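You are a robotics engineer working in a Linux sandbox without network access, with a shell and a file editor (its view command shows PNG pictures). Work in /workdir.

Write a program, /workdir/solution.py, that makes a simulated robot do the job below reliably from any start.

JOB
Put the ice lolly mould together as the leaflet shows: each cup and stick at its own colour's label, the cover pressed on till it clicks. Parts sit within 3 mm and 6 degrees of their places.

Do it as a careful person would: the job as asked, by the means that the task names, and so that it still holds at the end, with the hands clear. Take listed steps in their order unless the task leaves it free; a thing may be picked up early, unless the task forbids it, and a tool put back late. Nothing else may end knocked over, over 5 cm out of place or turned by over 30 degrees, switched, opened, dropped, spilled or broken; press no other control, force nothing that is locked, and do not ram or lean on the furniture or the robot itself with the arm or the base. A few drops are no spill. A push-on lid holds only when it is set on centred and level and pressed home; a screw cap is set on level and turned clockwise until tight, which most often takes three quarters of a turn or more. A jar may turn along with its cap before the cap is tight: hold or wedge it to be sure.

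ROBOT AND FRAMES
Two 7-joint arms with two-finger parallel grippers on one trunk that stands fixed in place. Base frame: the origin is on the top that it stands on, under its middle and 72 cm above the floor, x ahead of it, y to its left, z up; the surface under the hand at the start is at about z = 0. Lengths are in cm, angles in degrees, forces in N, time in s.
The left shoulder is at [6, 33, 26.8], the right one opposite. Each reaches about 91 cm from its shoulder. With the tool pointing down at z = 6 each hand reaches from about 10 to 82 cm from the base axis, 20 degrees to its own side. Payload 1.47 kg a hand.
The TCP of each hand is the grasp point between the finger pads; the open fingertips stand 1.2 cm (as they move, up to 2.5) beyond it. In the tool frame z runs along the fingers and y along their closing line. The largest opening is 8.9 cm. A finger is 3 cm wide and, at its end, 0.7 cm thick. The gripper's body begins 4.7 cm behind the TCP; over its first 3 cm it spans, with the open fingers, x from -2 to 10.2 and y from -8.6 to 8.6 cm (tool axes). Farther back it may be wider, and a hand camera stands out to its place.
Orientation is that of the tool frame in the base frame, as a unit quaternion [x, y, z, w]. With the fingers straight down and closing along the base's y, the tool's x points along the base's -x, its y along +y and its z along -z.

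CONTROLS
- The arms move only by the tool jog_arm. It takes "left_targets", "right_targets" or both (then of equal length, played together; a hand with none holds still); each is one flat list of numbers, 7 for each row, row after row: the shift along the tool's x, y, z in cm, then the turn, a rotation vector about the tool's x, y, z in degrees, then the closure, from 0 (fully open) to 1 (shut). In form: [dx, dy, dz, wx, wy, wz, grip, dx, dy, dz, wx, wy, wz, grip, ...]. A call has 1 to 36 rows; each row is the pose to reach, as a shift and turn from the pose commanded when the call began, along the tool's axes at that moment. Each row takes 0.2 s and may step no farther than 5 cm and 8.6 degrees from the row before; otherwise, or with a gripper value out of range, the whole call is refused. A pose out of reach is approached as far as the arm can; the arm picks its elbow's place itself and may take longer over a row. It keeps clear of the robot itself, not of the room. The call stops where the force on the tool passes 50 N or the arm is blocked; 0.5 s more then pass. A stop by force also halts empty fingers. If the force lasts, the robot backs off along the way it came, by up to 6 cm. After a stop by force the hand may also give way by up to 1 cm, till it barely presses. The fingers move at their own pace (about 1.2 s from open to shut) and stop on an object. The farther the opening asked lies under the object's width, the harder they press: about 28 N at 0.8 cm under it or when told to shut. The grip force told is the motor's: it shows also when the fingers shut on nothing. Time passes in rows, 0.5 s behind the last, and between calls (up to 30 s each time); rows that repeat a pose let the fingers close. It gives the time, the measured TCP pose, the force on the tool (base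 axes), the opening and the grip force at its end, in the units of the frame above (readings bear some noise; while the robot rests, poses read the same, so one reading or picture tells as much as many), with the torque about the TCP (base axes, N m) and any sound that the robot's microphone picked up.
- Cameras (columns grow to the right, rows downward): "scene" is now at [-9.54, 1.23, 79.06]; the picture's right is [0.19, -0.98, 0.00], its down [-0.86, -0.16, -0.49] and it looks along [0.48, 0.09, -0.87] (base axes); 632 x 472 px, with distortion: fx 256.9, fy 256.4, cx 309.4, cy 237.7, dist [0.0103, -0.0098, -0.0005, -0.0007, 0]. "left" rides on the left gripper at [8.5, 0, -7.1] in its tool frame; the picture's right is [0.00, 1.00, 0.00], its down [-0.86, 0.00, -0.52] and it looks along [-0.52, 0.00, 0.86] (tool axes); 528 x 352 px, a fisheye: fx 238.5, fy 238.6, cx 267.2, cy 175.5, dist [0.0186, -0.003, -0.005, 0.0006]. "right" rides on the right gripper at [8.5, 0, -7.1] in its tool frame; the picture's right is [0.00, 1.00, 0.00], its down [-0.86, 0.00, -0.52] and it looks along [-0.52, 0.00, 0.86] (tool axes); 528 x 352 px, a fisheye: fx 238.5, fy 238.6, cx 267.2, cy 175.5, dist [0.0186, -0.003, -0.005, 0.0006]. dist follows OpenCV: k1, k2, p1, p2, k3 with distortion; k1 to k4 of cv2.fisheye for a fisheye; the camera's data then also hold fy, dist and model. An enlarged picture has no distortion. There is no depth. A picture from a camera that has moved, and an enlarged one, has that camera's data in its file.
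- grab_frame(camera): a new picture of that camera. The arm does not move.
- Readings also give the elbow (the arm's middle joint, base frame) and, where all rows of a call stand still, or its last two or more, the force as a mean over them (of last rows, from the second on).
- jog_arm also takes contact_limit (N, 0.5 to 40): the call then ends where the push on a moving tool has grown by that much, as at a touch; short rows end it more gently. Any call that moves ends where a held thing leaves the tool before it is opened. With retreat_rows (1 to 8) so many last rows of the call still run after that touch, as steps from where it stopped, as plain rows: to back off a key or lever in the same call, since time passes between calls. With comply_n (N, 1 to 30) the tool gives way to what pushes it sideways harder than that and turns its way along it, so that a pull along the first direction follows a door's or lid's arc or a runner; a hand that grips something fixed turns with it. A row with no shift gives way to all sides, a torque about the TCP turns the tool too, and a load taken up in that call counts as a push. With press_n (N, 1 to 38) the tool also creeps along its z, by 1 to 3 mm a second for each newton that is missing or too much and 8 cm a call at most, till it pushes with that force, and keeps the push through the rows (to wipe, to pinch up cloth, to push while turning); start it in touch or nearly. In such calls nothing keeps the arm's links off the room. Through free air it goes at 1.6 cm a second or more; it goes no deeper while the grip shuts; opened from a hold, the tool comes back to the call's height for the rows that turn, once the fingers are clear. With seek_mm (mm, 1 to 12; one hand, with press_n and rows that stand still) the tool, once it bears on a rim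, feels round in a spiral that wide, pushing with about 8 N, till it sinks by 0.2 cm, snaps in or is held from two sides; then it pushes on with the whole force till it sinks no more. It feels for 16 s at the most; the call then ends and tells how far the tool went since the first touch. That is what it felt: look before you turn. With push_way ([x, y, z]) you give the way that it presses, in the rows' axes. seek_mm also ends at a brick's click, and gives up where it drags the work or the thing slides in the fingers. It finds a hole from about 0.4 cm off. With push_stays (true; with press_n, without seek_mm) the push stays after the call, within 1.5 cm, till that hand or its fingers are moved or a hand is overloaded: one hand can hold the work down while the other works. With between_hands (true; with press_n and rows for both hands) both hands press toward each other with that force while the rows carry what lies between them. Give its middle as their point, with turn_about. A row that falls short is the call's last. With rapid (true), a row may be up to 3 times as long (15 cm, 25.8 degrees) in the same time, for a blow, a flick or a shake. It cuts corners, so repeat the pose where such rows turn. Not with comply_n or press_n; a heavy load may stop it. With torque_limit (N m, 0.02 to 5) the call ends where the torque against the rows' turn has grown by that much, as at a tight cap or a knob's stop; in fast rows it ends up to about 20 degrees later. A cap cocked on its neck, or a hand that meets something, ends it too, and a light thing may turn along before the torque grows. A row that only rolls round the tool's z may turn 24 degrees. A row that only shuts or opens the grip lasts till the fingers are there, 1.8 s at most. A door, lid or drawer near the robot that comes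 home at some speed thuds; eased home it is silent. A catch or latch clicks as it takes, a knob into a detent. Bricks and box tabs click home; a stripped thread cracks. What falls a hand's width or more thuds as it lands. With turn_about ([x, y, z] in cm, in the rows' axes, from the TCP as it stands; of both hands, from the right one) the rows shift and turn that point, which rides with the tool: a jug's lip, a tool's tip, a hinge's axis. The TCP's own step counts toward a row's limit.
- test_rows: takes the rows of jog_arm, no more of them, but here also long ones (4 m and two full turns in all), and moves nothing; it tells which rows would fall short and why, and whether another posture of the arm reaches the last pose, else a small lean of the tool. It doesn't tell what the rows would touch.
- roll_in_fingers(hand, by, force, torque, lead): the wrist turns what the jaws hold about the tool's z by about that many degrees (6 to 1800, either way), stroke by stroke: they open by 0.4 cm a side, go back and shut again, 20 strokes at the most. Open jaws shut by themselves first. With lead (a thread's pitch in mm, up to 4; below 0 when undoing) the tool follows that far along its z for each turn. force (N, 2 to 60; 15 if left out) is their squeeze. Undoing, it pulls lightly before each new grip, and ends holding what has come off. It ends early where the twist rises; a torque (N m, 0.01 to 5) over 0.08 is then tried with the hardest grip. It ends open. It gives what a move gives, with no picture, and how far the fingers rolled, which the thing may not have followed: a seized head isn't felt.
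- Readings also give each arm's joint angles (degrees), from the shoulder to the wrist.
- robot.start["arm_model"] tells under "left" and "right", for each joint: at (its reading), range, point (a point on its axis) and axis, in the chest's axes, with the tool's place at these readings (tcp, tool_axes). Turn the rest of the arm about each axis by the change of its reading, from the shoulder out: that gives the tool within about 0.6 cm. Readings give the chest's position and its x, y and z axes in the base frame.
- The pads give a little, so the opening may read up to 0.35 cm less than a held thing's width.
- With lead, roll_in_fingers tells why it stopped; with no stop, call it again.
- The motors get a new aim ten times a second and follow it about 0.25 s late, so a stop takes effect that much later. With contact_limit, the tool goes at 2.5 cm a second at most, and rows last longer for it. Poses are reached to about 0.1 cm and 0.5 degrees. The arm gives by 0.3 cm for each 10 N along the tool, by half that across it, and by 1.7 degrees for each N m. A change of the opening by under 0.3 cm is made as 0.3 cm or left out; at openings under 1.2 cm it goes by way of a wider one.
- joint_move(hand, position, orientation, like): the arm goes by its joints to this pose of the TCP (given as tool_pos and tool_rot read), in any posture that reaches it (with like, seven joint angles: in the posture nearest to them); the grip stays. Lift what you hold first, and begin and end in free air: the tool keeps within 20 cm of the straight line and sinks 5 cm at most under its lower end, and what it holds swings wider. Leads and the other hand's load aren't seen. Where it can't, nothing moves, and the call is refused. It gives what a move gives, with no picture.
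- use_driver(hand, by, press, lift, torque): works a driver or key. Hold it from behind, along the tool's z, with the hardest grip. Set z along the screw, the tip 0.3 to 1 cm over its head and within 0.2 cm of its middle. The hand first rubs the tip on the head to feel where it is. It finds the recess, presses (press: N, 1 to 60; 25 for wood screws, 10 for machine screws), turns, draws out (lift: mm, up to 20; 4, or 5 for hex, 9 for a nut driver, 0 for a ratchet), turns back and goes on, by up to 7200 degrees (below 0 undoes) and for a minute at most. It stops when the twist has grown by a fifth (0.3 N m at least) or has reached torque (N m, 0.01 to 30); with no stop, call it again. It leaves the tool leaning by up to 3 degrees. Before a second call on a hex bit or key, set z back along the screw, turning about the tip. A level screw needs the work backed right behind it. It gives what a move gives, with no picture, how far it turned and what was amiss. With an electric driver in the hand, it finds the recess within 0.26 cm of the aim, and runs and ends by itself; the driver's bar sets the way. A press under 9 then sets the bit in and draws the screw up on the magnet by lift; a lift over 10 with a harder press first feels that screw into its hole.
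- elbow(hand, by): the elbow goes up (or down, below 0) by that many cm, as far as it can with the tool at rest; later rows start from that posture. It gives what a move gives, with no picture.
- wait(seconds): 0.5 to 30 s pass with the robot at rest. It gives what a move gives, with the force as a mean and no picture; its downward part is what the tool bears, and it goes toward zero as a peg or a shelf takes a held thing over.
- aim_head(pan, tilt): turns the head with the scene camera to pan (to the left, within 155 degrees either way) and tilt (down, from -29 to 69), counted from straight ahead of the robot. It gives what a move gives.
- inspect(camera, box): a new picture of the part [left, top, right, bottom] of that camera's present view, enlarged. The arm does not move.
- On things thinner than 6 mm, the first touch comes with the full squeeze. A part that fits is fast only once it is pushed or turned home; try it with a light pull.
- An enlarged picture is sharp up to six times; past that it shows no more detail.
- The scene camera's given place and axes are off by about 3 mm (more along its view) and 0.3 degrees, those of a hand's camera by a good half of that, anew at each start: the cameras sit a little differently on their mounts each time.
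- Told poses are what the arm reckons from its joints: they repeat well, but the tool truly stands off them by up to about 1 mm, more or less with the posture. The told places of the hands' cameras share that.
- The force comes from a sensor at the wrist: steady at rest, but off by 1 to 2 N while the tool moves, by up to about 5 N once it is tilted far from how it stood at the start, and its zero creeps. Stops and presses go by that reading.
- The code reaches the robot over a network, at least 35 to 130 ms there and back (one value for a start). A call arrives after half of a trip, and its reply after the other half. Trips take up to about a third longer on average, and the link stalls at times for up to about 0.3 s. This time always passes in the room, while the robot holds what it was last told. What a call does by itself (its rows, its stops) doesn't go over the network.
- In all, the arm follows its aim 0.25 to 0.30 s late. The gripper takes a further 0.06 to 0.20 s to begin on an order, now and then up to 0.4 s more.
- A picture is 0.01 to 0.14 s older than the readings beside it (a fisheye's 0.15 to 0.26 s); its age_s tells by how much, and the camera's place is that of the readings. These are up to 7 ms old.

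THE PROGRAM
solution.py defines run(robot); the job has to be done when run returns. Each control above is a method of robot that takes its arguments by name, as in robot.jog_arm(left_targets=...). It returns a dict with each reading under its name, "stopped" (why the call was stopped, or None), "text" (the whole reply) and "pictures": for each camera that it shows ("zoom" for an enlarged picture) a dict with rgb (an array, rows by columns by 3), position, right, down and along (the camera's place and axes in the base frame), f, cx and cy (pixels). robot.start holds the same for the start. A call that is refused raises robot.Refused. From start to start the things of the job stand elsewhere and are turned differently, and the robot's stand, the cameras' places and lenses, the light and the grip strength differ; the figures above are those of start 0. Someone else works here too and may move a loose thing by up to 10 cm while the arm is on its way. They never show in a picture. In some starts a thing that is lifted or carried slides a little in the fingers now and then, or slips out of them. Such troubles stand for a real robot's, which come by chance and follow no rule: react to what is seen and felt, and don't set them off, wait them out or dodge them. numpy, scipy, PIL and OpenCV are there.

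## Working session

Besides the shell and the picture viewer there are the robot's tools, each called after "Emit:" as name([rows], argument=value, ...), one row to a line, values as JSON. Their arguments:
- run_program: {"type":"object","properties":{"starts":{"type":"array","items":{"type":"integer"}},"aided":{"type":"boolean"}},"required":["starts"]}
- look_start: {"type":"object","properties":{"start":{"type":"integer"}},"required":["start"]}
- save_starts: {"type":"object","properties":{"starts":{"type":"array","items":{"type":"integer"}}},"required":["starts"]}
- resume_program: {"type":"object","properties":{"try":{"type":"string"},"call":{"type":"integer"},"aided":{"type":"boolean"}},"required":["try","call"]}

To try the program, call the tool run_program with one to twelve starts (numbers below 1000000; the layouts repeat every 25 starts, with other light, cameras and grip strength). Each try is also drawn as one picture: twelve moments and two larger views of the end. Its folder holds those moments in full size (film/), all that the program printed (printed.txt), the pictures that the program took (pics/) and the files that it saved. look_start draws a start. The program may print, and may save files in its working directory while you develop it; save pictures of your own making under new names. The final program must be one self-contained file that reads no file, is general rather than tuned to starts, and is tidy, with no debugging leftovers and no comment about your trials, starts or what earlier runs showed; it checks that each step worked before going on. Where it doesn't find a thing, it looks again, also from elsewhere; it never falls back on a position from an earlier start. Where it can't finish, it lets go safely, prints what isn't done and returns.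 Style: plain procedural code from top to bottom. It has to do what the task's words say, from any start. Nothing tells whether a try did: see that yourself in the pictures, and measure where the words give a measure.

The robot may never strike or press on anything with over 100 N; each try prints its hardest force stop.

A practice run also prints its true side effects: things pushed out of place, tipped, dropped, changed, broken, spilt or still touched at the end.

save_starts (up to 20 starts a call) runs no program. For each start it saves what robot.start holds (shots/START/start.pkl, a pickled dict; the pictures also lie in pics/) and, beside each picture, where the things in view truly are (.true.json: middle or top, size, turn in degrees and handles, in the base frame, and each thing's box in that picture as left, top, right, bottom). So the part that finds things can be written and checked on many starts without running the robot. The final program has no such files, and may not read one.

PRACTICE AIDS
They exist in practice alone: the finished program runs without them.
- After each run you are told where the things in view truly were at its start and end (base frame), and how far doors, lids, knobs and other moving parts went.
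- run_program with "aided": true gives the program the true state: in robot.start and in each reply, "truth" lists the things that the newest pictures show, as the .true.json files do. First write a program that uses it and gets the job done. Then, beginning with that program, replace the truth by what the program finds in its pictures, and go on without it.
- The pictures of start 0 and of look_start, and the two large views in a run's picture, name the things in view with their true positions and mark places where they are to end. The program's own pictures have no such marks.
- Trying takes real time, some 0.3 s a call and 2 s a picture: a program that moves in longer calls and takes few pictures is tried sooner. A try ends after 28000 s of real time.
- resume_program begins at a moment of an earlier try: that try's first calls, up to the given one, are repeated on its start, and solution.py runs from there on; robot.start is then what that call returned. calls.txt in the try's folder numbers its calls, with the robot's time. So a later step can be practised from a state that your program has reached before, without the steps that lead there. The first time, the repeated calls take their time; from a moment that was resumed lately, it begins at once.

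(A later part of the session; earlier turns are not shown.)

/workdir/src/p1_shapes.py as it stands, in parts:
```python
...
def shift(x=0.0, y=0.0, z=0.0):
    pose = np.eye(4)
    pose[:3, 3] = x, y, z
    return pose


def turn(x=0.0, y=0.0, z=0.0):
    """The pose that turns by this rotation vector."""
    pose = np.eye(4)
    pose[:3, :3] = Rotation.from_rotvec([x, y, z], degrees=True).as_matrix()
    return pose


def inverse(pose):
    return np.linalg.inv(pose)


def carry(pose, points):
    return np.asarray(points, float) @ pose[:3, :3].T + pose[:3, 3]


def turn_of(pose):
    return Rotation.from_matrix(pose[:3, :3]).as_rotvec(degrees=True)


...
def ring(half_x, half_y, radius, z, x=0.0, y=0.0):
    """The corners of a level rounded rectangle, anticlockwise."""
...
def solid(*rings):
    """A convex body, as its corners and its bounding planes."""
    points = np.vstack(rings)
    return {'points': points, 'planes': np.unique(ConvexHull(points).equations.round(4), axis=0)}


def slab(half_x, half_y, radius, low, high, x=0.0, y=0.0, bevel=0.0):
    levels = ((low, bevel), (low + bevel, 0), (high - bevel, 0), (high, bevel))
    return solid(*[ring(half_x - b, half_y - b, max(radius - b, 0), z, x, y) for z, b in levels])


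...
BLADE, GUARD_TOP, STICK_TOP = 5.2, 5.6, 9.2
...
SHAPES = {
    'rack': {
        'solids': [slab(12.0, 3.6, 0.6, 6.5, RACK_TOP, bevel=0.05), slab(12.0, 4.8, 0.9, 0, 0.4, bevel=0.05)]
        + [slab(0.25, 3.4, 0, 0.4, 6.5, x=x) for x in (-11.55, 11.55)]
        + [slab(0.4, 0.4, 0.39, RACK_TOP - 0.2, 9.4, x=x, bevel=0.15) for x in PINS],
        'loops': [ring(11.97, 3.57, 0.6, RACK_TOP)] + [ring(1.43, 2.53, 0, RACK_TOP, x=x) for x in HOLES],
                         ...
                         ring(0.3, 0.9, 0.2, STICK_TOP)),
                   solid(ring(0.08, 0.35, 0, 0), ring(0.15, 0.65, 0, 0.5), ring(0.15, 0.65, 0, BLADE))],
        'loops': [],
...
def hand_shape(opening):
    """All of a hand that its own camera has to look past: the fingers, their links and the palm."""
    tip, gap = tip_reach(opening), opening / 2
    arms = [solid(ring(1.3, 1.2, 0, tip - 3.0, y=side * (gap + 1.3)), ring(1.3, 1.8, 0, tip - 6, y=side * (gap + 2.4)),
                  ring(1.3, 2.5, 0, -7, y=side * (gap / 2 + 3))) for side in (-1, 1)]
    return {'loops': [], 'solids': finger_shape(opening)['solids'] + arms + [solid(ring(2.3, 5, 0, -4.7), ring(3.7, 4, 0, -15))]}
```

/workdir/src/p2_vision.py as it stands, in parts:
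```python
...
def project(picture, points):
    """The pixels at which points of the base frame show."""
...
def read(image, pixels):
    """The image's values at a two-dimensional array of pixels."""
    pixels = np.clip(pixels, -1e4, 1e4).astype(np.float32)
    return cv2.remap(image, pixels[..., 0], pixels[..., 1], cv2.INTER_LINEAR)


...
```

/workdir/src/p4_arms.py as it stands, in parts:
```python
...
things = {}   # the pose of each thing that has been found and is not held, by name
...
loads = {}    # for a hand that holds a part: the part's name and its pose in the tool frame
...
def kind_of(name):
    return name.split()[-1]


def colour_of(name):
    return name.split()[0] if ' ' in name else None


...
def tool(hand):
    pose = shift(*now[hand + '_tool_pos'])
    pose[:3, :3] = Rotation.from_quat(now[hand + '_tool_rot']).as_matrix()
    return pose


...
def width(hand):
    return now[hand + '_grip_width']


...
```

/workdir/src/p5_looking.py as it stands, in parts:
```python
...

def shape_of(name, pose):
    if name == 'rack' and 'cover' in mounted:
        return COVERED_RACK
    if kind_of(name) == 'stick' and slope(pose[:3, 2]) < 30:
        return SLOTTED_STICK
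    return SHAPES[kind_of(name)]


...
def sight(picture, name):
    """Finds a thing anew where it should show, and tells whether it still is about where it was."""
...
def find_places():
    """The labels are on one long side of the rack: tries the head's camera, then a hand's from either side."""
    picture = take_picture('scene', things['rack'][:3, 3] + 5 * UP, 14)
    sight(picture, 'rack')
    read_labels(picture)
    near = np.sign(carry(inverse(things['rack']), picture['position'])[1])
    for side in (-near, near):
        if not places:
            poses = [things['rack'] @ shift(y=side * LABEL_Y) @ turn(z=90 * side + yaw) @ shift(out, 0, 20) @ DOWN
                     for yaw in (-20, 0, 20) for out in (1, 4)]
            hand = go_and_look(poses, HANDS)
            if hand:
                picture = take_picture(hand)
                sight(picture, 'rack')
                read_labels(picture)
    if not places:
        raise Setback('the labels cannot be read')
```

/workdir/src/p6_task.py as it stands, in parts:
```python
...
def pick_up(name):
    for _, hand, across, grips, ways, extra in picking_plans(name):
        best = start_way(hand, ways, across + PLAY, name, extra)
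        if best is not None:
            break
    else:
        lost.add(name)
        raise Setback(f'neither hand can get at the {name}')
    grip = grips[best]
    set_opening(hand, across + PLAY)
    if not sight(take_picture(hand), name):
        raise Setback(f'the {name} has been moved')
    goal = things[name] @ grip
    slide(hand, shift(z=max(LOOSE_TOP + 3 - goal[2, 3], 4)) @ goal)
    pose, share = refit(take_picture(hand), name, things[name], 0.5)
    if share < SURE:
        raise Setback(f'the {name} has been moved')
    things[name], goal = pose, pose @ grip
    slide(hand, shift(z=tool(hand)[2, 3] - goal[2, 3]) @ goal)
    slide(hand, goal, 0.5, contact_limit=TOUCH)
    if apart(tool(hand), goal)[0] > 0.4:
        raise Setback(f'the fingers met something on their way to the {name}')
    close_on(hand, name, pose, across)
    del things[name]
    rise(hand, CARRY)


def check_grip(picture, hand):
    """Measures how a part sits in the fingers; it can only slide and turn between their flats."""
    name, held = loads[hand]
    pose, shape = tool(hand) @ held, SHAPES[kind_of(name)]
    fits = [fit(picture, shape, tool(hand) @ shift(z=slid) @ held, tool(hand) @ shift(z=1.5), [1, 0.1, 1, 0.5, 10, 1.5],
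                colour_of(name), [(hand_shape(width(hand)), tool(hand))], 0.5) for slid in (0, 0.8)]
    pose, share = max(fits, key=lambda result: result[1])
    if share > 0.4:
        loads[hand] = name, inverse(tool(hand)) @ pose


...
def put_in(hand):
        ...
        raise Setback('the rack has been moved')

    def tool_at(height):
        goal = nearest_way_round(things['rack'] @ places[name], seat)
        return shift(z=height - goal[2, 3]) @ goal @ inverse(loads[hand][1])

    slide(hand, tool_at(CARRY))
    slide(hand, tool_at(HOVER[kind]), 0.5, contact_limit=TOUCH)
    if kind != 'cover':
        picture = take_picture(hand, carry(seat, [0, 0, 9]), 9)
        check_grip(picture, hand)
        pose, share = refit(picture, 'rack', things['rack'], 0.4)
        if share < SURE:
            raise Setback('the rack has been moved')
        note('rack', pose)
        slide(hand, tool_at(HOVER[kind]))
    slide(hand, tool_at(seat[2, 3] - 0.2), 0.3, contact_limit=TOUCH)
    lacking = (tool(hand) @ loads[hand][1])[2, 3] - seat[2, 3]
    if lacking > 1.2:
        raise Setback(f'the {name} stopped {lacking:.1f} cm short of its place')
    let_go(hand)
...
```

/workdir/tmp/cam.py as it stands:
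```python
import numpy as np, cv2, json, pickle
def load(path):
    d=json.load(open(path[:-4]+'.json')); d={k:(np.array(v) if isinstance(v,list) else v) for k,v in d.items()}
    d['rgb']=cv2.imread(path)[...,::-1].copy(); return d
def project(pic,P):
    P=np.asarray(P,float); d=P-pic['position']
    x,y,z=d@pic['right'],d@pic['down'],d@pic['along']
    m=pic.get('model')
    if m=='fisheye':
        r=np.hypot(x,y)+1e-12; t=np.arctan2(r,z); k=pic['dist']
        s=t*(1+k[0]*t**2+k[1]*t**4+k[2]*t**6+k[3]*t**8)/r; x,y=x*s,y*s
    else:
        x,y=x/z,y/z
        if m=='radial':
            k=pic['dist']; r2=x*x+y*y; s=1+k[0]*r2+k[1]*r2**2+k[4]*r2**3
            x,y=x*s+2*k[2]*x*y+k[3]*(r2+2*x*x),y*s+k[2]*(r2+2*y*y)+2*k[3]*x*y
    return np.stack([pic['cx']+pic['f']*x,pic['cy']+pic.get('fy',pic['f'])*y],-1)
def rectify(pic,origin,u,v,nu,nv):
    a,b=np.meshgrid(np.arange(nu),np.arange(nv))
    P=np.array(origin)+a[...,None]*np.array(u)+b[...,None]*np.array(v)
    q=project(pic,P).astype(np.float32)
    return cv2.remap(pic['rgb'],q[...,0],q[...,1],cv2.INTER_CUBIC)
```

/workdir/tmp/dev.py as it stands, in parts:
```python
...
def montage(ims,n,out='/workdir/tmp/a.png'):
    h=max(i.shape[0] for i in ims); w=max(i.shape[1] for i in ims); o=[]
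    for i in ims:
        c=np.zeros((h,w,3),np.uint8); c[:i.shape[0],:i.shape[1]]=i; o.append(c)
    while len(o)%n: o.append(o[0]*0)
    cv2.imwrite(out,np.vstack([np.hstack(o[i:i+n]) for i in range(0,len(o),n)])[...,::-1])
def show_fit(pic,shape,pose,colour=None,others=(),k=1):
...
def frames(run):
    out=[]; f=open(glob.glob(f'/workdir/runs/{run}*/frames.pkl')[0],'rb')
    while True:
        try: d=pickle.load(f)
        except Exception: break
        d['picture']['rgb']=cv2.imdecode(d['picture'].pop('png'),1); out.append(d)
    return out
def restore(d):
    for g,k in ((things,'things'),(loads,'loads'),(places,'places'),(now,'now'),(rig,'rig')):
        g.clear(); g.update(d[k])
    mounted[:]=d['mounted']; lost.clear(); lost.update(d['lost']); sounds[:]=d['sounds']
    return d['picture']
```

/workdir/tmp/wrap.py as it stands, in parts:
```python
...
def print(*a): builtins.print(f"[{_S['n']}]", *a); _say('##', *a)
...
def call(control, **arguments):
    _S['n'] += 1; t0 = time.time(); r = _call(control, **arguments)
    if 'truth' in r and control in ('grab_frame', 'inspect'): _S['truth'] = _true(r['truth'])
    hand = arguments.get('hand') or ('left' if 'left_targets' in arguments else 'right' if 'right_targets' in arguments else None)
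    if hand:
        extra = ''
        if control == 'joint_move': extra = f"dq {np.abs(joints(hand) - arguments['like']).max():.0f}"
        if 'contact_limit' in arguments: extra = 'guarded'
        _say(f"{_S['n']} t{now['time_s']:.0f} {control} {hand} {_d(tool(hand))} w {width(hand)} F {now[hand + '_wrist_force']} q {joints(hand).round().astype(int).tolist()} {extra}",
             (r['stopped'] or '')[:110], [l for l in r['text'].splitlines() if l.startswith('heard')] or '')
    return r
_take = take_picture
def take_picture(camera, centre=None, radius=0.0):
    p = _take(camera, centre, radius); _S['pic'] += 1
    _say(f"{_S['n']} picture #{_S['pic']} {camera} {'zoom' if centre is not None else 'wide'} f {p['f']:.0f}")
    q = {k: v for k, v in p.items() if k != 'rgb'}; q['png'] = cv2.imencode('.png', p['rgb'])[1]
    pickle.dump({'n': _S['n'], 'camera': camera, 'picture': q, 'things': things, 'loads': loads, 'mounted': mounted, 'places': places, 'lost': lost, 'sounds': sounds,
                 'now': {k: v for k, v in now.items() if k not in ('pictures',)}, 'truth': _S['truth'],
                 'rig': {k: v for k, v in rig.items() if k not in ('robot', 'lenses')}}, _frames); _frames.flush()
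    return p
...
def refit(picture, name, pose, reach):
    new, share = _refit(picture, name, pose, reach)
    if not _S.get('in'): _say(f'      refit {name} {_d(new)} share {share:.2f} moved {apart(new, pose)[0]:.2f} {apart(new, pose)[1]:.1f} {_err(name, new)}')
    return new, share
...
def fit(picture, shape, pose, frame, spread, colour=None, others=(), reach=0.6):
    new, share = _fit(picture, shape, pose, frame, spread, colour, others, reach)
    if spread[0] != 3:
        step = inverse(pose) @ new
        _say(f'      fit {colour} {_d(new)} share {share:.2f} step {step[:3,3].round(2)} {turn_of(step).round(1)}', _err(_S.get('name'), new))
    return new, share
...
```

View /workdir/tmp/a.png

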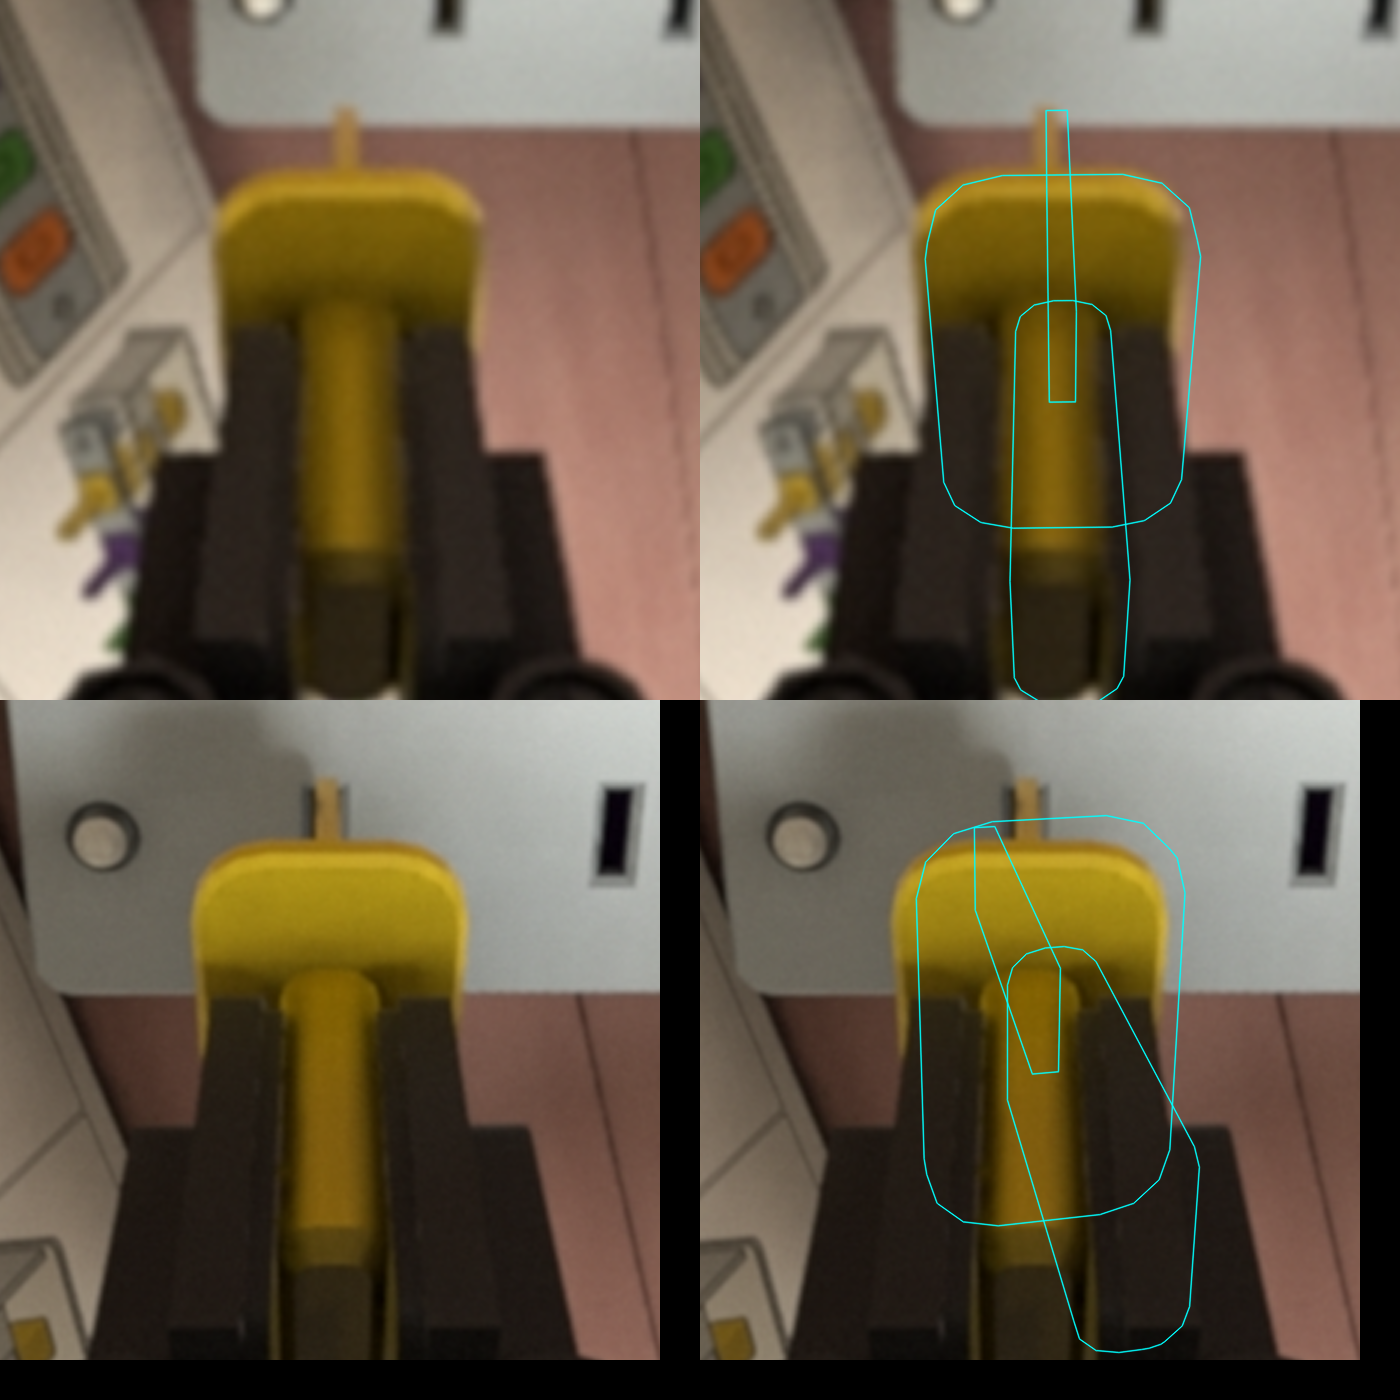

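View /workdir/tmp/b.png

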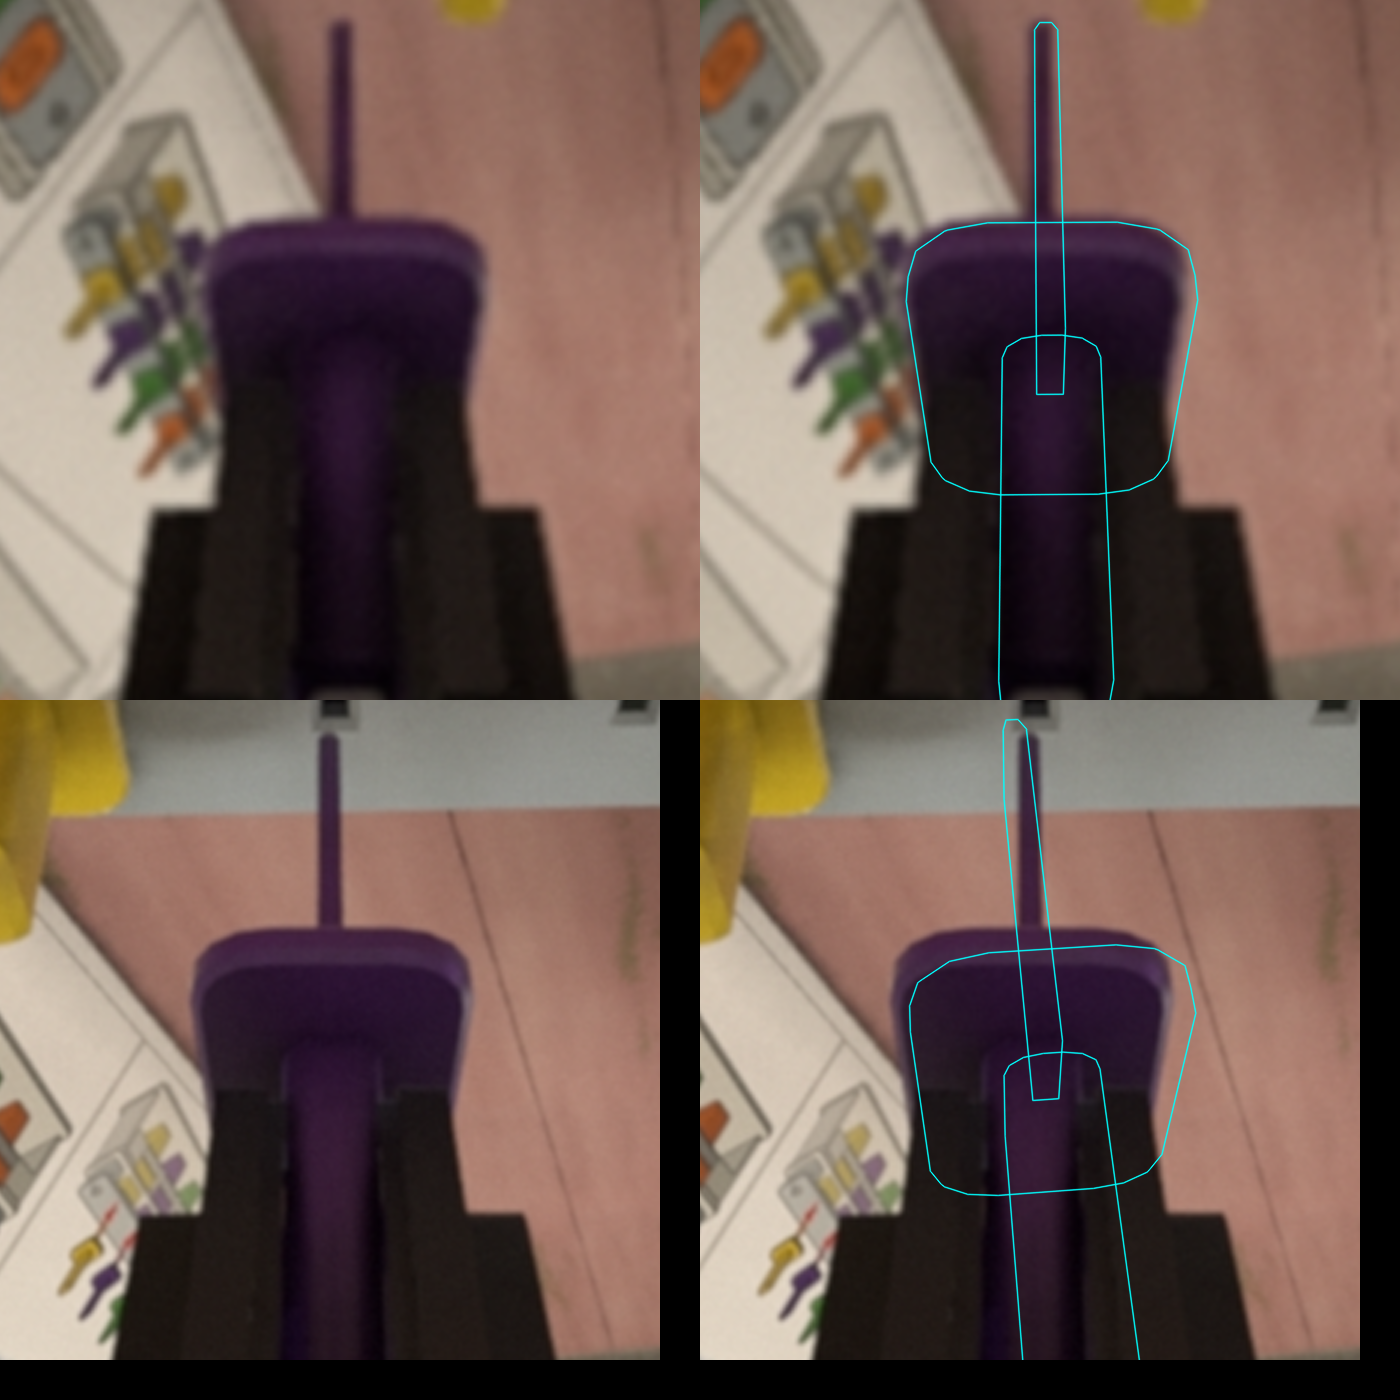

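```bash
cd /workdir && ls runs/010_start0 runs/010_start0/pics | head -40; sed -n 75,80p runs/010_start0/calls.txt | cut -c1-600; grep -o "stopped in row.*" runs/00[89]*/printed.txt | head -5; cat runs/010_start0/printed.txt | tail -20; python - <<'EOF'
import json
print(json.dumps(json.load(open('/workdir/shots/0/pics/000_scene.true.json'))['things'][-3:],indent=0)[:1800])
EOF
```

```text
runs/010_start0:
calls.txt
film
film.png
frames.pkl
log.txt
pics
printed.txt
solution.py
start.pkl

runs/010_start0/pics:
000_left.json
000_left.png
000_right.json
000_right.png
000_scene.json
000_scene.png
007_zoom.json
007_zoom.png
008_zoom.json
008_zoom.png
010_zoom.json
010_zoom.png
011_zoom.json
011_zoom.png
016_right.json
016_right.png
019_right.json
019_right.png
031_left.json
031_left.png
034_left.json
034_left.png
041_left.json
041_left.png
045_zoom.json
045_zoom.png
051_zoom.json
051_zoom.png
75 127.1 s inspect
76 128.1 s jog_arm
77 134.8 s jog_arm
78 136.2 s jog_arm
79 137.6 s jog_arm
80 137.6 s inspect
runs/008_start1/printed.txt:stopped in row 9 (left hand): the force on the tool changed by as much as was asked; the commanded pose now lies on the row's line, as far along as the tool got [33.6, 6.1, 10.0, 134.0, -1.6, 40.1, -48.0] t 23.5
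runs/008_start1/printed.txt:stopped in row 9 (left hand): the force on the tool changed by as much as was asked; the commanded pose now lies on the row's line, as far along as the tool got"]
runs/008_start1/printed.txt:stopped in row 9 (left hand): the force on the tool changed by as much as was asked; the commanded pose now lies on the row's line, as far along as the tool got [37.5, 1.2, 1.3, 139.9, -0.3, 38.9, -53.9] t 48.7
runs/008_start1/printed.txt:stopped in row 9 (left hand): the force on the tool changed by as much as was asked; the commanded pose now lies on the row's line, as far along as the tool got"]
runs/008_start1/printed.txt:stopped in row 9 (left hand): the force on the tool changed by as much as was asked; the commanded pose now lies on the row's line, as far along as the tool got [32.5, -3.1, 0.6, 144.9, 0.0, 38.2, -60.0] t 73.8
[163] Trying again: the purple stick stopped 4.5 cm short of its place.
[171] Trying again: the purple stick stopped 4.5 cm short of its place.
[179] Trying again: the purple stick stopped 4.4 cm short of its place.
[187] Trying again: the purple stick stopped 4.4 cm short of its place.
[195] Trying again: the purple stick stopped 4.5 cm short of its place.
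[203] Trying again: the purple stick stopped 4.5 cm short of its place.
[211] Trying again: the purple stick stopped 4.5 cm short of its place.
[219] Trying again: the purple stick stopped 4.4 cm short of its place.
[227] Trying again: the purple stick stopped 4.3 cm short of its place.
[235] Giving up: the purple stick stopped 4.4 cm short of its place. Not in place: purple stick, green stick, orange stick
[244] mounted 6 pictures 57 real 463 sim 397.7
[
{
"name": "lolly mould cover",
"centre": [
16.4,
15.6,
1.0
],
"size": [
23.4,
5.6,
1.9
],
"yaw": 89.0,
"tilt": 0,
"foot_top_z": [
0.0,
1.9
],
"box": [
243,
263,
318,
294
]
},
{
"name": "wooden drying stand",
"centre": [
49.4,
-14.1,
2.9
],
"size": [
21.0,
8.0,
5.8
],
"yaw": -85.0,
"tilt": 0,
"foot_top_z": [
0.0,
5.8
],
"box": [
352,
193,
415,
222
]
},
{
"name": "leaflet",
"centre": [
64.3,
22.3,
13.3
],
"size": [
42.0,
19.3,
26.5
],
"yaw": -89.0,
"tilt": 0,
"foot_top_z": [
0.0,
26.5
],
"box": [
231,
91,
355,
193
]
}
]
```

```bash
cd /workdir && cat > tmp/a2.py <<'EOF'
exec(open('/workdir/tmp/dev.py').read())
F=frames('010')
for d in F[30:42]:
    print(d['n'], d['now'].get('stopped'))
print(F[34]['now']['text'])
ims=[]
for k in (34,39,41):
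    d=F[k-1]; p=restore(d); name,held=loads['left']
    first=F[{34:33,39:38,41:38}[k]-1]['loads']['left'][1]
    pose=tool('left')@first
    others=[(hand_shape(width('left')), tool('left'))]
    im=show_fit(p,SHAPES['stick'],pose,colour_of(name),others,k=4)
    c=project(p,carry(pose,[0,0,4])).astype(int); r=85
    ims.append(im[(c[1]-r)*4:(c[1]+r+50)*4,(c[0]-r)*4:(c[0]+r)*4])
montage(ims,3)
EOF
python tmp/a2.py
```

```text
130 None
132 None
138 None
141 None
146 None
150 None
152 None
158 None
161 None
166 None
169 None
174 None
1.18 times; it has an f, cx and cy of its own
```

View /workdir/tmp/a.png

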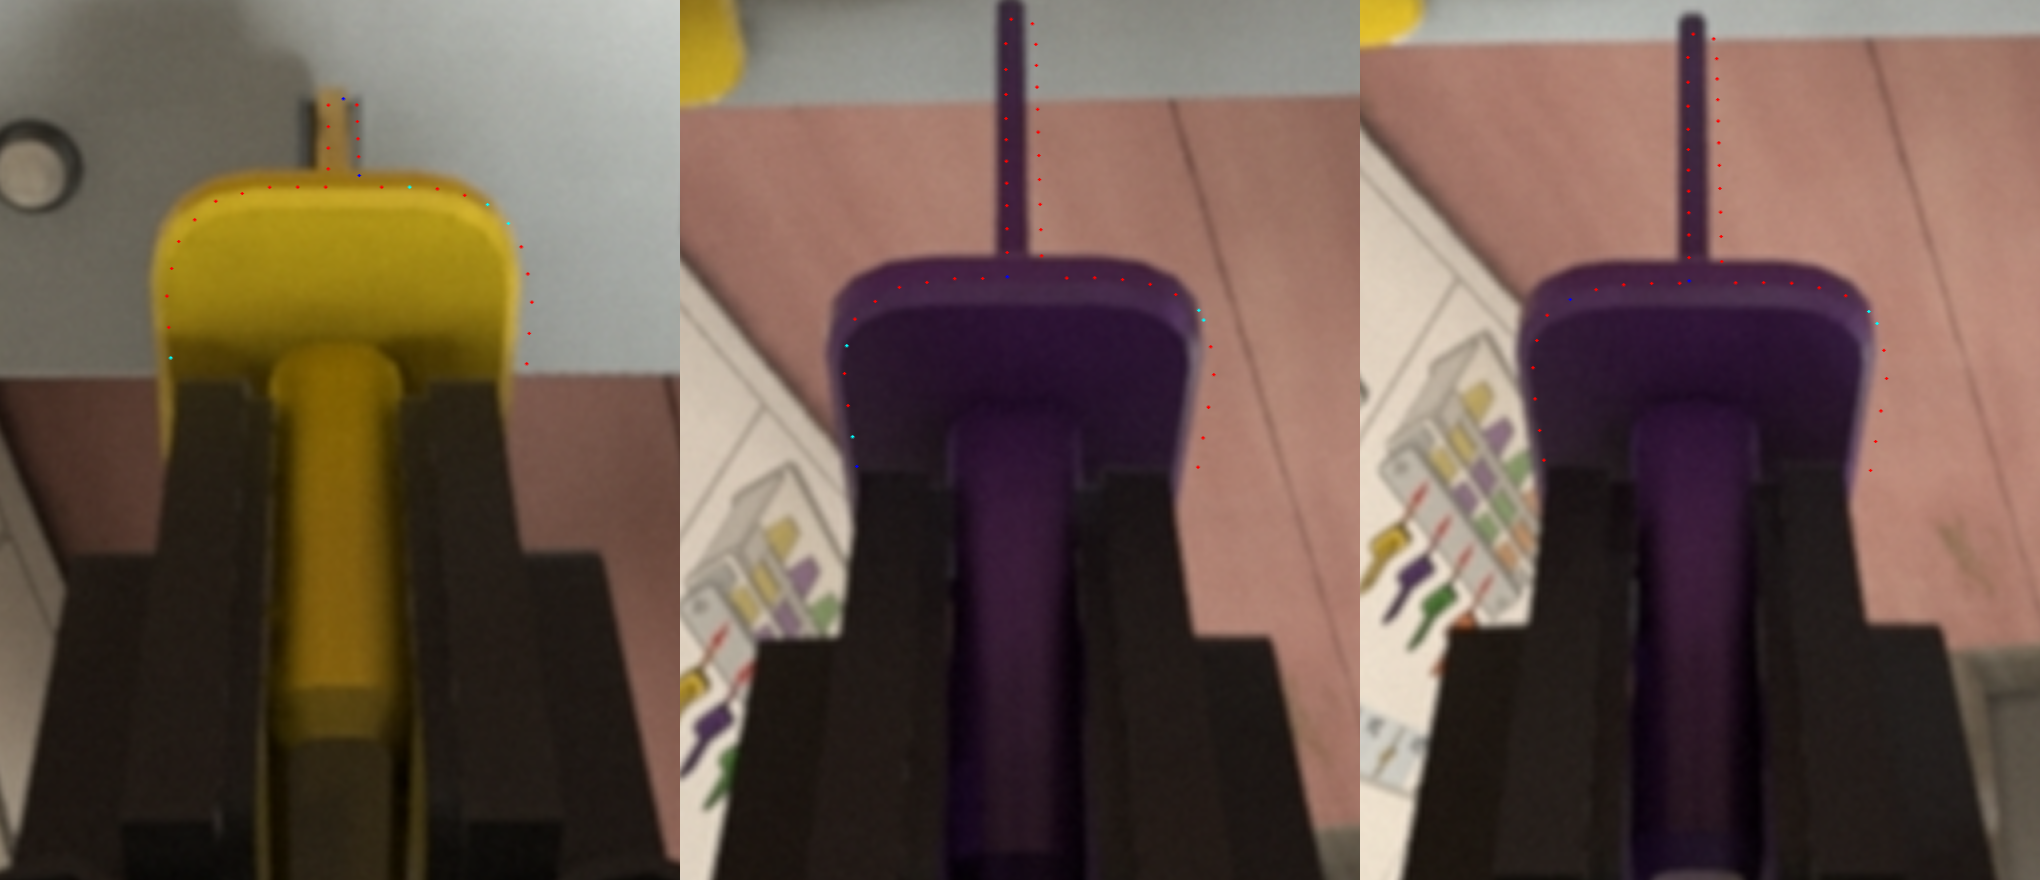

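```bash
cd /workdir && cat > tmp/a3.py <<'EOF'
exec(open('/workdir/tmp/dev.py').read())
F=frames('010')
S={'loops':[], 'solids':SHAPES['stick']['solids'][:2]+[solid(ring(0.15, 0.65, 0, 0.3), ring(0.15, 0.65, 0, BLADE)), solid(ring(0.1, 0.4, 0, 0), ring(0.15, 0.65, 0, 0.3))]}
ims=[]
for k in [33,34]+list(range(38,48)):
    d=F[k-1]; p=restore(d); name,held=loads['left']
    first=F[(33 if k<35 else 38)-1]['loads']['left'][1]
    pose=tool('left')@first; T=tool('left')
    others=[(hand_shape(width('left')), T)]
    out=[]
    for slid,turned in ((0,0),(0.8,0),(0,8),(0,-8)):
        st=T@shift(z=slid+1.5)@turn(y=turned)@shift(z=-1.5)@first
        new,share=fit(p,S,st,T@shift(z=1.5),[0.5,0.1,0.5,0.5,10,1.5],colour_of(name),others,0.5)
        step=inverse(T@shift(z=1.5))@new@inverse(first)@shift(z=1.5)
        tip=(inverse(T)@new)[:3,3]-first[:3,3]
        out.append(f'{share:.2f} tip {tip.round(2)} p{turn_of(step)[1]:.1f}')
    print(k,round(p['f']),' | '.join(out))
EOF
python tmp/a3.py
```

```text
33 238 0.85 tip [-0.87 -0.06 -0.4 ] p-10.9 | 0.75 tip [-0.9  -0.07 -0.34] p-10.8 | 0.85 tip [-0.87 -0.06 -0.4 ] p-10.9 | 0.85 tip [-0.87 -0.06 -0.4 ] p-11.0
34 396 0.80 tip [ 0.03 -0.1  -0.05] p-1.1 | 0.79 tip [ 0.02 -0.1  -0.03] p-1.1 | 0.80 tip [ 0.03 -0.1  -0.05] p-1.1 | 0.80 tip [ 0.03 -0.1  -0.05] p-1.2
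38 238 0.53 tip [ 0.01 -0.12  0.28] p-0.2 | 0.51 tip [ 0.62 -0.12  0.31] p6.1 | 0.51 tip [ 0.67 -0.12  0.18] p5.9 | 0.60 tip [-0.56 -0.11  0.39] p-5.0
39 385 0.87 tip [ 0.1  -0.1   0.13] p-0.2 | 0.89 tip [ 0.03 -0.1   0.32] p0.2 | 0.88 tip [ 0.1  -0.1   0.14] p-0.1 | 0.89 tip [ 0.11 -0.1   0.12] p-0.2
40 238 0.37 tip [ 0.21 -0.15  0.18] p1.1 | 0.41 tip [ 0.92 -0.15  0.25] p8.6 | 0.41 tip [ 1.23 -0.16 -0.01] p10.5 | 0.39 tip [-0.35 -0.15  0.26] p-3.9
41 369 0.86 tip [ 0.15 -0.1   0.04] p-0.3 | 0.86 tip [ 0.09 -0.1   0.24] p0.1 | 0.85 tip [ 0.16 -0.1   0.04] p-0.2 | 0.86 tip [ 0.15 -0.1   0.04] p-0.4
42 238 0.48 tip [ 0.15 -0.14  0.18] p0.6 | 0.46 tip [ 0.84 -0.14  0.27] p8.1 | 0.45 tip [ 1.24 -0.15 -0.05] p10.6 | 0.52 tip [-0.34 -0.13  0.24] p-3.8
43 360 0.78 tip [ 0.17 -0.11 -0.01] p-0.2 | 0.52 tip [ 1.14 -0.13  0.07] p10.2 | 0.51 tip [ 1.39 -0.13 -0.12] p11.8 | 0.81 tip [-0.08 -0.11  0.01] p-2.4
44 238 0.48 tip [ 0.14 -0.16  0.14] p0.5 | 0.49 tip [ 0.87 -0.16  0.23] p8.3 | 0.45 tip [ 1.3  -0.17 -0.09] p11.1 | 0.55 tip [-0.66 -0.15  0.27] p-6.4
45 358 0.84 tip [ 0.16 -0.13  0.04] p-0.1 | 0.83 tip [ 0.08 -0.13  0.29] p0.4 | 0.84 tip [ 0.16 -0.13  0.06] p-0.0 | 0.84 tip [ 0.16 -0.13  0.04] p-0.1
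46 238 0.47 tip [ 0.08 -0.15  0.19] p-0.0 | 0.47 tip [ 0.9  -0.15  0.25] p8.6 | 0.46 tip [ 1.33 -0.17 -0.1 ] p11.1 | 0.55 tip [-0.48 -0.14  0.3 ] p-4.8
47 355 0.85 tip [ 0.16 -0.1   0.01] p-0.4 | 0.87 tip [ 0.09 -0.1   0.22] p0.0 | 0.85 tip [ 0.16 -0.1   0.01] p-0.4 | 0.85 tip [ 0.16 -0.1   0.01] p-0.5
```

```bash
cd /workdir && python - <<'EOF'
import re
def sub(f,a,b):
    s=open(f).read(); assert s.count(a)==1,(f,a,s.count(a)); open(f,'w').write(s.replace(a,b))
sub('src/p1_shapes.py',"""                   solid(ring(0.08, 0.35, 0, 0), ring(0.15, 0.65, 0, 0.5), ring(0.15, 0.65, 0, BLADE))],""",
"""                   slab(0.15, 0.65, 0, 0.3, BLADE), solid(ring(0.1, 0.4, 0, 0), ring(0.15, 0.65, 0, 0.3))],""")
sub('src/p5_looking.py','''def shape_of(name, pose):''','''def close_up(hand, name, pose):
    """An enlarged picture of a part that is at this pose."""
    points = np.vstack([body['points'] for body in SHAPES[kind_of(name)]['solids']])
    low, high = points.min(0), points.max(0)
    return take_picture(hand, carry(pose, (low + high) / 2), np.linalg.norm(high - low) / 2)


def shape_of(name, pose):''')
sub('src/p6_task.py',"refit(take_picture(hand), name, things[name], 0.5)","refit(close_up(hand, name, things[name]), name, things[name], 0.5)")
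sub('src/p6_task.py','''def check_grip(picture, hand):
    """Measures how a part sits in the fingers; it can only slide and turn between their flats."""
    name, held = loads[hand]
    pose, shape = tool(hand) @ held, SHAPES[kind_of(name)]
    fits = [fit(picture, shape, tool(hand) @ shift(z=slid) @ held, tool(hand) @ shift(z=1.5), [1, 0.1, 1, 0.5, 10, 1.5],
                colour_of(name), [(hand_shape(width(hand)), tool(hand))], 0.5) for slid in (0, 0.8)]
    pose, share = max(fits, key=lambda result: result[1])
''','''def check_grip(hand):
    """Measures how a part sits in the fingers; it can only slide and turn between their flats."""
    name, held = loads[hand]
    picture, pads = close_up(hand, name, tool(hand) @ held), tool(hand) @ shift(z=1.5)
    fits = [fit(picture, SHAPES[kind_of(name)], pads @ slid @ shift(z=-1.5) @ held, pads, [0.5, 0.1, 0.5, 0.5, 10, 1.5],
                colour_of(name), [(hand_shape(width(hand)), tool(hand))], 0.5)
            for slid in (shift(), shift(z=0.8), turn(y=8), turn(y=-8))]
    pose, share = fits[np.argmax([share for _, share in fits] + np.array([0.06, 0, 0, 0]))]
''')
sub('src/p6_task.py','''    picture = take_picture(hand)
    check_grip(picture, hand)
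    if not sight(picture, 'rack'):''','''    check_grip(hand)
    if not sight(take_picture(hand), 'rack'):''')
sub('src/p6_task.py','''    if kind != 'cover':
        picture = take_picture(hand, carry(seat, [0, 0, 9]), 9)
        check_grip(picture, hand)
        pose, share = refit(picture, 'rack', things['rack'], 0.4)
''','''    if kind != 'cover':
        check_grip(hand)
        pose, share = refit(take_picture(hand, carry(seat, [0, 0, 7]), 9), 'rack', things['rack'], 0.4)
''')
sub('tmp/wrap.py','''        if 'contact_limit' in arguments: extra = 'guarded'
''','''        if 'contact_limit' in arguments: extra = 'guarded'
        if control == 'joint_move':
            c = shift(*arguments['position']); c[:3, :3] = Rotation.from_quat(arguments['orientation']).as_matrix()
        else:
            row = arguments[hand + '_targets'][-7:]; c = _S.get(hand, tool(hand)) @ shift(*row[:3]) @ turn(*row[3:6])
        if r['stopped']: c = tool(hand)
        _S[hand] = c
        extra += f" off {(tool(hand) - c)[:3, 3].round(2)} {turn_of(tool(hand) @ inverse(c)).round(1)}"
''')
sub('tmp/wrap.py',"(r['stopped'] or '')[:110]","(r['stopped'] or '')[:70]")
EOF
cat build.sh; ./build.sh tmp/wrap.py
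```

```text
#!/bin/sh
# build.sh [dev-wrapper ...] : concatenates the sources into solution.py
cd /workdir
{ first=1; for f in src/p[0-9]*.py "$@"; do [ $first = 1 ] || echo; first=0; cat $f; done; } > solution.py
python -c "import ast;ast.parse(open('solution.py').read())" && wc -l solution.py
1425 solution.py
```

Emit:
run_program(starts=[0,3,1,4], aided=true)

```text
start 0: the program ran to its end; ended at 433 s after 289 calls; force stops 0; side effects: none; picture: runs/011_start0/film.png
truly, at the start (base frame, cm): ice lolly rack middle [39.6, 9.4, 4.7], turned -15.0 degrees; orange lolly cup middle [30.8, 51.3, 3.8], turned 3.0 degrees; orange lolly stick middle [49.6, -16.6, 5.2], turned -85.0 degrees; green lolly cup middle [35.7, 40.4, 3.8], turned 168.0 degrees; green lolly stick middle [26.2, -8.2, 1.6], turned 28.0 degrees; purple lolly cup middle [26.6, 35.5, 3.8], turned 107.0 degrees; purple lolly stick middle [50.0, -21.6, 5.2], turned -85.0 degrees; yellow lolly cup middle [48.7, 35.9, 3.8], turned 180.0 degrees; yellow lolly stick middle [49.2, -11.6, 5.2], turned -85.0 degrees; lolly mould cover middle [16.4, 15.6, 1.0], turned 89.0 degrees; wooden drying stand middle [49.4, -14.1, 2.9], turned -85.0 degrees; leaflet middle [64.3, 22.3, 13.3], turned -89.0 degrees
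truly, at the end (base frame, cm): ice lolly rack middle [40.3, 9.7, 4.7], turned -16.0 degrees; orange lolly cup middle [33.7, 11.6, 4.6], turned -16.0 degrees; orange lolly stick middle [33.7, 11.7, 8.4], turned -15.0 degrees; green lolly cup middle [38.0, 10.3, 4.6], turned 164.0 degrees; green lolly stick middle [38.0, 10.4, 8.4], turned -16.0 degrees; purple lolly cup middle [42.5, 9.0, 4.6], turned -16.0 degrees; purple lolly stick middle [42.6, 9.1, 8.4], turned -16.0 degrees; yellow lolly cup middle [46.9, 7.8, 4.6], turned 164.0 degrees; yellow lolly stick middle [46.9, 7.8, 8.4], turned -16.0 degrees; lolly mould cover middle [40.3, 9.7, 8.0], turned -16.0 degrees
[124] Trying again: the cover stopped 2.0 cm short of its place.
[160] Trying again: the yellow stick stopped 5.0 cm short of its place.
[170] Trying again: the yellow stick stopped 5.5 cm short of its place.
[239] Trying again: the green stick stopped 5.0 cm short of its place.
[270] Trying again: the orange stick stopped 5.0 cm short of its place.
[289] mounted 9 pictures 86 real 534 sim 433.2

start 3: the program ran to its end; ended at 254 s after 147 calls; force stops 0; side effects: none; picture: runs/011_start3/film.png
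truly, at the start (base frame, cm): ice lolly rack middle [45.0, 13.9, 4.7], turned 97.0 degrees; orange lolly cup middle [36.7, 56.6, 3.8], turned 42.0 degrees; orange lolly stick middle [43.6, -17.7, 5.2], turned -106.0 degrees; green lolly cup middle [33.2, 25.5, 3.8], turned 77.0 degrees; green lolly stick middle [46.3, -8.1, 5.2], turned -106.0 degrees; purple lolly cup middle [28.8, 37.9, 3.8], turned -179.0 degrees; purple lolly stick middle [42.2, -22.5, 5.2], turned -106.0 degrees; yellow lolly cup middle [54.6, 42.2, 3.8], turned -30.0 degrees; yellow lolly stick middle [44.9, -12.9, 5.2], turned -106.0 degrees; lolly mould cover middle [30.9, 6.1, 1.0], turned 88.0 degrees; wooden drying stand middle [44.2, -15.3, 2.9], turned -106.0 degrees; leaflet middle [63.9, 14.0, 13.3], turned -89.0 degrees
truly, at the end (base frame, cm): ice lolly rack middle [45.0, 13.9, 4.7], turned 97.0 degrees; orange lolly cup middle [36.7, 56.6, 3.8], turned 42.0 degrees; orange lolly stick middle [43.6, -17.7, 5.2], turned -106.0 degrees; green lolly cup middle [33.2, 25.5, 3.8], turned 77.0 degrees; green lolly stick middle [46.3, -8.1, 5.2], turned -106.0 degrees; purple lolly cup middle [28.8, 37.9, 3.8], turned -179.0 degrees; purple lolly stick middle [42.2, -22.5, 5.2], turned -106.0 degrees; yellow lolly cup middle [54.6, 42.2, 3.8], turned -30.0 degrees; yellow lolly stick middle [44.9, -12.9, 5.2], turned -106.0 degrees; lolly mould cover middle [30.9, 6.1, 1.0], turned 88.0 degrees
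[18] Trying again: the labels cannot be read.
[32] Trying again: the labels cannot be read.
[46] Trying again: the labels cannot be read.
[60] Trying again: the labels cannot be read.
[74] Trying again: the labels cannot be read.
[88] Trying again: the labels cannot be read.
[102] Trying again: the labels cannot be read.
[116] Trying again: the labels cannot be read.
[130] Trying again: the labels cannot be read.
[144] Giving up: the labels cannot be read. Not in place: yellow cup, purple cup, green cup, orange cup, cover, yellow stick, purple stick, green stick, orange stick
[147] mounted 0 pictures 60 real 296 sim 253.7

start 1: the program ran to its end; ended at 475 s after 342 calls; force stops 0; side effects: none; picture: runs/011_start1/film.png
truly, at the start (base frame, cm): ice lolly rack middle [38.1, 9.7, 4.7], turned 87.0 degrees; orange lolly cup middle [35.3, 41.9, 3.8], turned 11.0 degrees; orange lolly stick middle [37.5, -18.1, 5.2], turned -83.0 degrees; green lolly cup middle [43.6, 28.3, 3.8], turned 158.0 degrees; green lolly stick middle [36.2, -8.1, 5.2], turned -83.0 degrees; purple lolly cup middle [26.0, 26.4, 3.8], turned -37.0 degrees; purple lolly stick middle [50.5, -33.7, 1.6], turned 53.0 degrees; yellow lolly cup middle [39.4, 52.9, 3.8], turned -43.0 degrees; yellow lolly stick middle [36.8, -13.1, 5.2], turned -83.0 degrees; lolly mould cover middle [19.7, 9.5, 1.0], turned 110.0 degrees; wooden drying stand middle [37.2, -15.6, 2.9], turned -83.0 degrees; leaflet middle [62.3, 11.4, 13.3], turned -91.0 degrees
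truly, at the end (base frame, cm): ice lolly rack middle [38.1, 9.5, 4.7], turned 87.0 degrees; orange lolly cup middle [37.8, 2.6, 4.6], turned -92.0 degrees; orange lolly stick middle [28.6, -16.6, 1.6], turned 161.0 degrees; green lolly cup middle [38.0, 7.2, 4.6], turned 88.0 degrees; green lolly stick middle [38.0, 7.3, 8.4], turned -92.0 degrees; purple lolly cup middle [38.2, 11.8, 4.6], turned -92.0 degrees; purple lolly stick middle [38.2, 11.8, 8.4], turned 87.0 degrees; yellow lolly cup middle [38.5, 16.4, 4.6], turned -92.0 degrees; yellow lolly stick middle [38.5, 16.4, 8.4], turned -93.0 degrees; lolly mould cover middle [38.1, 9.5, 8.0], turned 87.0 degrees
[182] Trying again: the purple stick stopped 5.0 cm short of its place.
[213] Trying again: the green stick stopped 4.9 cm short of its place.
[245] Trying again: the orange stick stopped 5.5 cm short of its place.
[255] Trying again: the orange stick stopped 5.5 cm short of its place.
[265] Trying again: the orange stick stopped 5.5 cm short of its place.
[275] Trying again: the orange stick stopped 5.5 cm short of its place.
[285] Trying again: the orange stick stopped 5.5 cm short of its place.
[295] Trying again: the orange stick stopped 5.5 cm short of its place.
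[305] Trying again: the orange stick stopped 5.5 cm short of its place.
[315] Trying again: the orange stick stopped 5.5 cm short of its place.
[325] Trying again: the orange stick stopped 5.4 cm short of its place.
[335] Giving up: the orange stick stopped 5.5 cm short of its place. Not in place: orange stick
[342] mounted 8 pictures 110 real 592 sim 475.4

start 4: the program ran to its end; ended at 335 s after 237 calls; force stops 0; side effects: none; picture: runs/011_start4/film.png
truly, at the start (base frame, cm): ice lolly rack middle [37.4, 20.0, 4.7], turned -80.0 degrees; orange lolly cup middle [24.7, 31.9, 3.8], turned 154.0 degrees; orange lolly stick middle [45.9, -14.3, 5.2], turned -90.0 degrees; green lolly cup middle [49.0, 19.3, 3.8], turned -160.0 degrees; green lolly stick middle [45.8, -4.3, 5.2], turned -90.0 degrees; purple lolly cup middle [34.1, 39.0, 3.8], turned 14.0 degrees; purple lolly stick middle [45.9, -19.3, 5.2], turned -90.0 degrees; yellow lolly cup middle [47.8, 37.3, 3.8], turned 91.0 degrees; yellow lolly stick middle [45.9, -9.3, 5.2], turned -90.0 degrees; lolly mould cover middle [15.2, 10.5, 1.0], turned -114.0 degrees; wooden drying stand middle [45.9, -11.8, 2.9], turned -90.0 degrees; leaflet middle [63.9, 15.9, 13.3], turned -89.0 degrees
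truly, at the end (base frame, cm): ice lolly rack middle [38.3, 19.5, 4.7], turned -79.0 degrees; orange lolly cup middle [37.1, 26.3, 4.6], turned 101.0 degrees; orange lolly stick middle [45.9, -14.2, 5.2], turned -90.0 degrees; green lolly cup middle [38.0, 21.8, 4.6], turned -79.0 degrees; green lolly stick middle [45.8, -4.2, 5.2], turned -90.0 degrees; purple lolly cup middle [38.8, 17.3, 4.6], turned -79.0 degrees; purple lolly stick middle [45.9, -19.2, 5.2], turned -90.0 degrees; yellow lolly cup middle [39.6, 12.7, 4.6], turned 101.0 degrees; yellow lolly stick middle [32.9, -5.4, 2.6], turned -85.0 degrees; lolly mould cover middle [38.3, 19.5, 8.0], turned -79.0 degrees
[140] Trying again: the yellow stick stopped 5.0 cm short of its place.
[150] Trying again: the yellow stick stopped 5.0 cm short of its place.
[160] Trying again: the yellow stick stopped 5.1 cm short of its place.
[170] Trying again: the yellow stick stopped 5.1 cm short of its place.
[180] Trying again: the yellow stick stopped 5.1 cm short of its place.
[190] Trying again: the yellow stick stopped 5.0 cm short of its place.
[200] Trying again: the yellow stick stopped 5.1 cm short of its place.
[210] Trying again: the yellow stick stopped 5.1 cm short of its place.
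[220] Trying again: the yellow stick stopped 5.0 cm short of its place.
[230] Giving up: the yellow stick stopped 5.1 cm short of its place. Not in place: yellow stick, purple stick, green stick, orange stick
[237] mounted 5 pictures 79 real 430 sim 334.9
```

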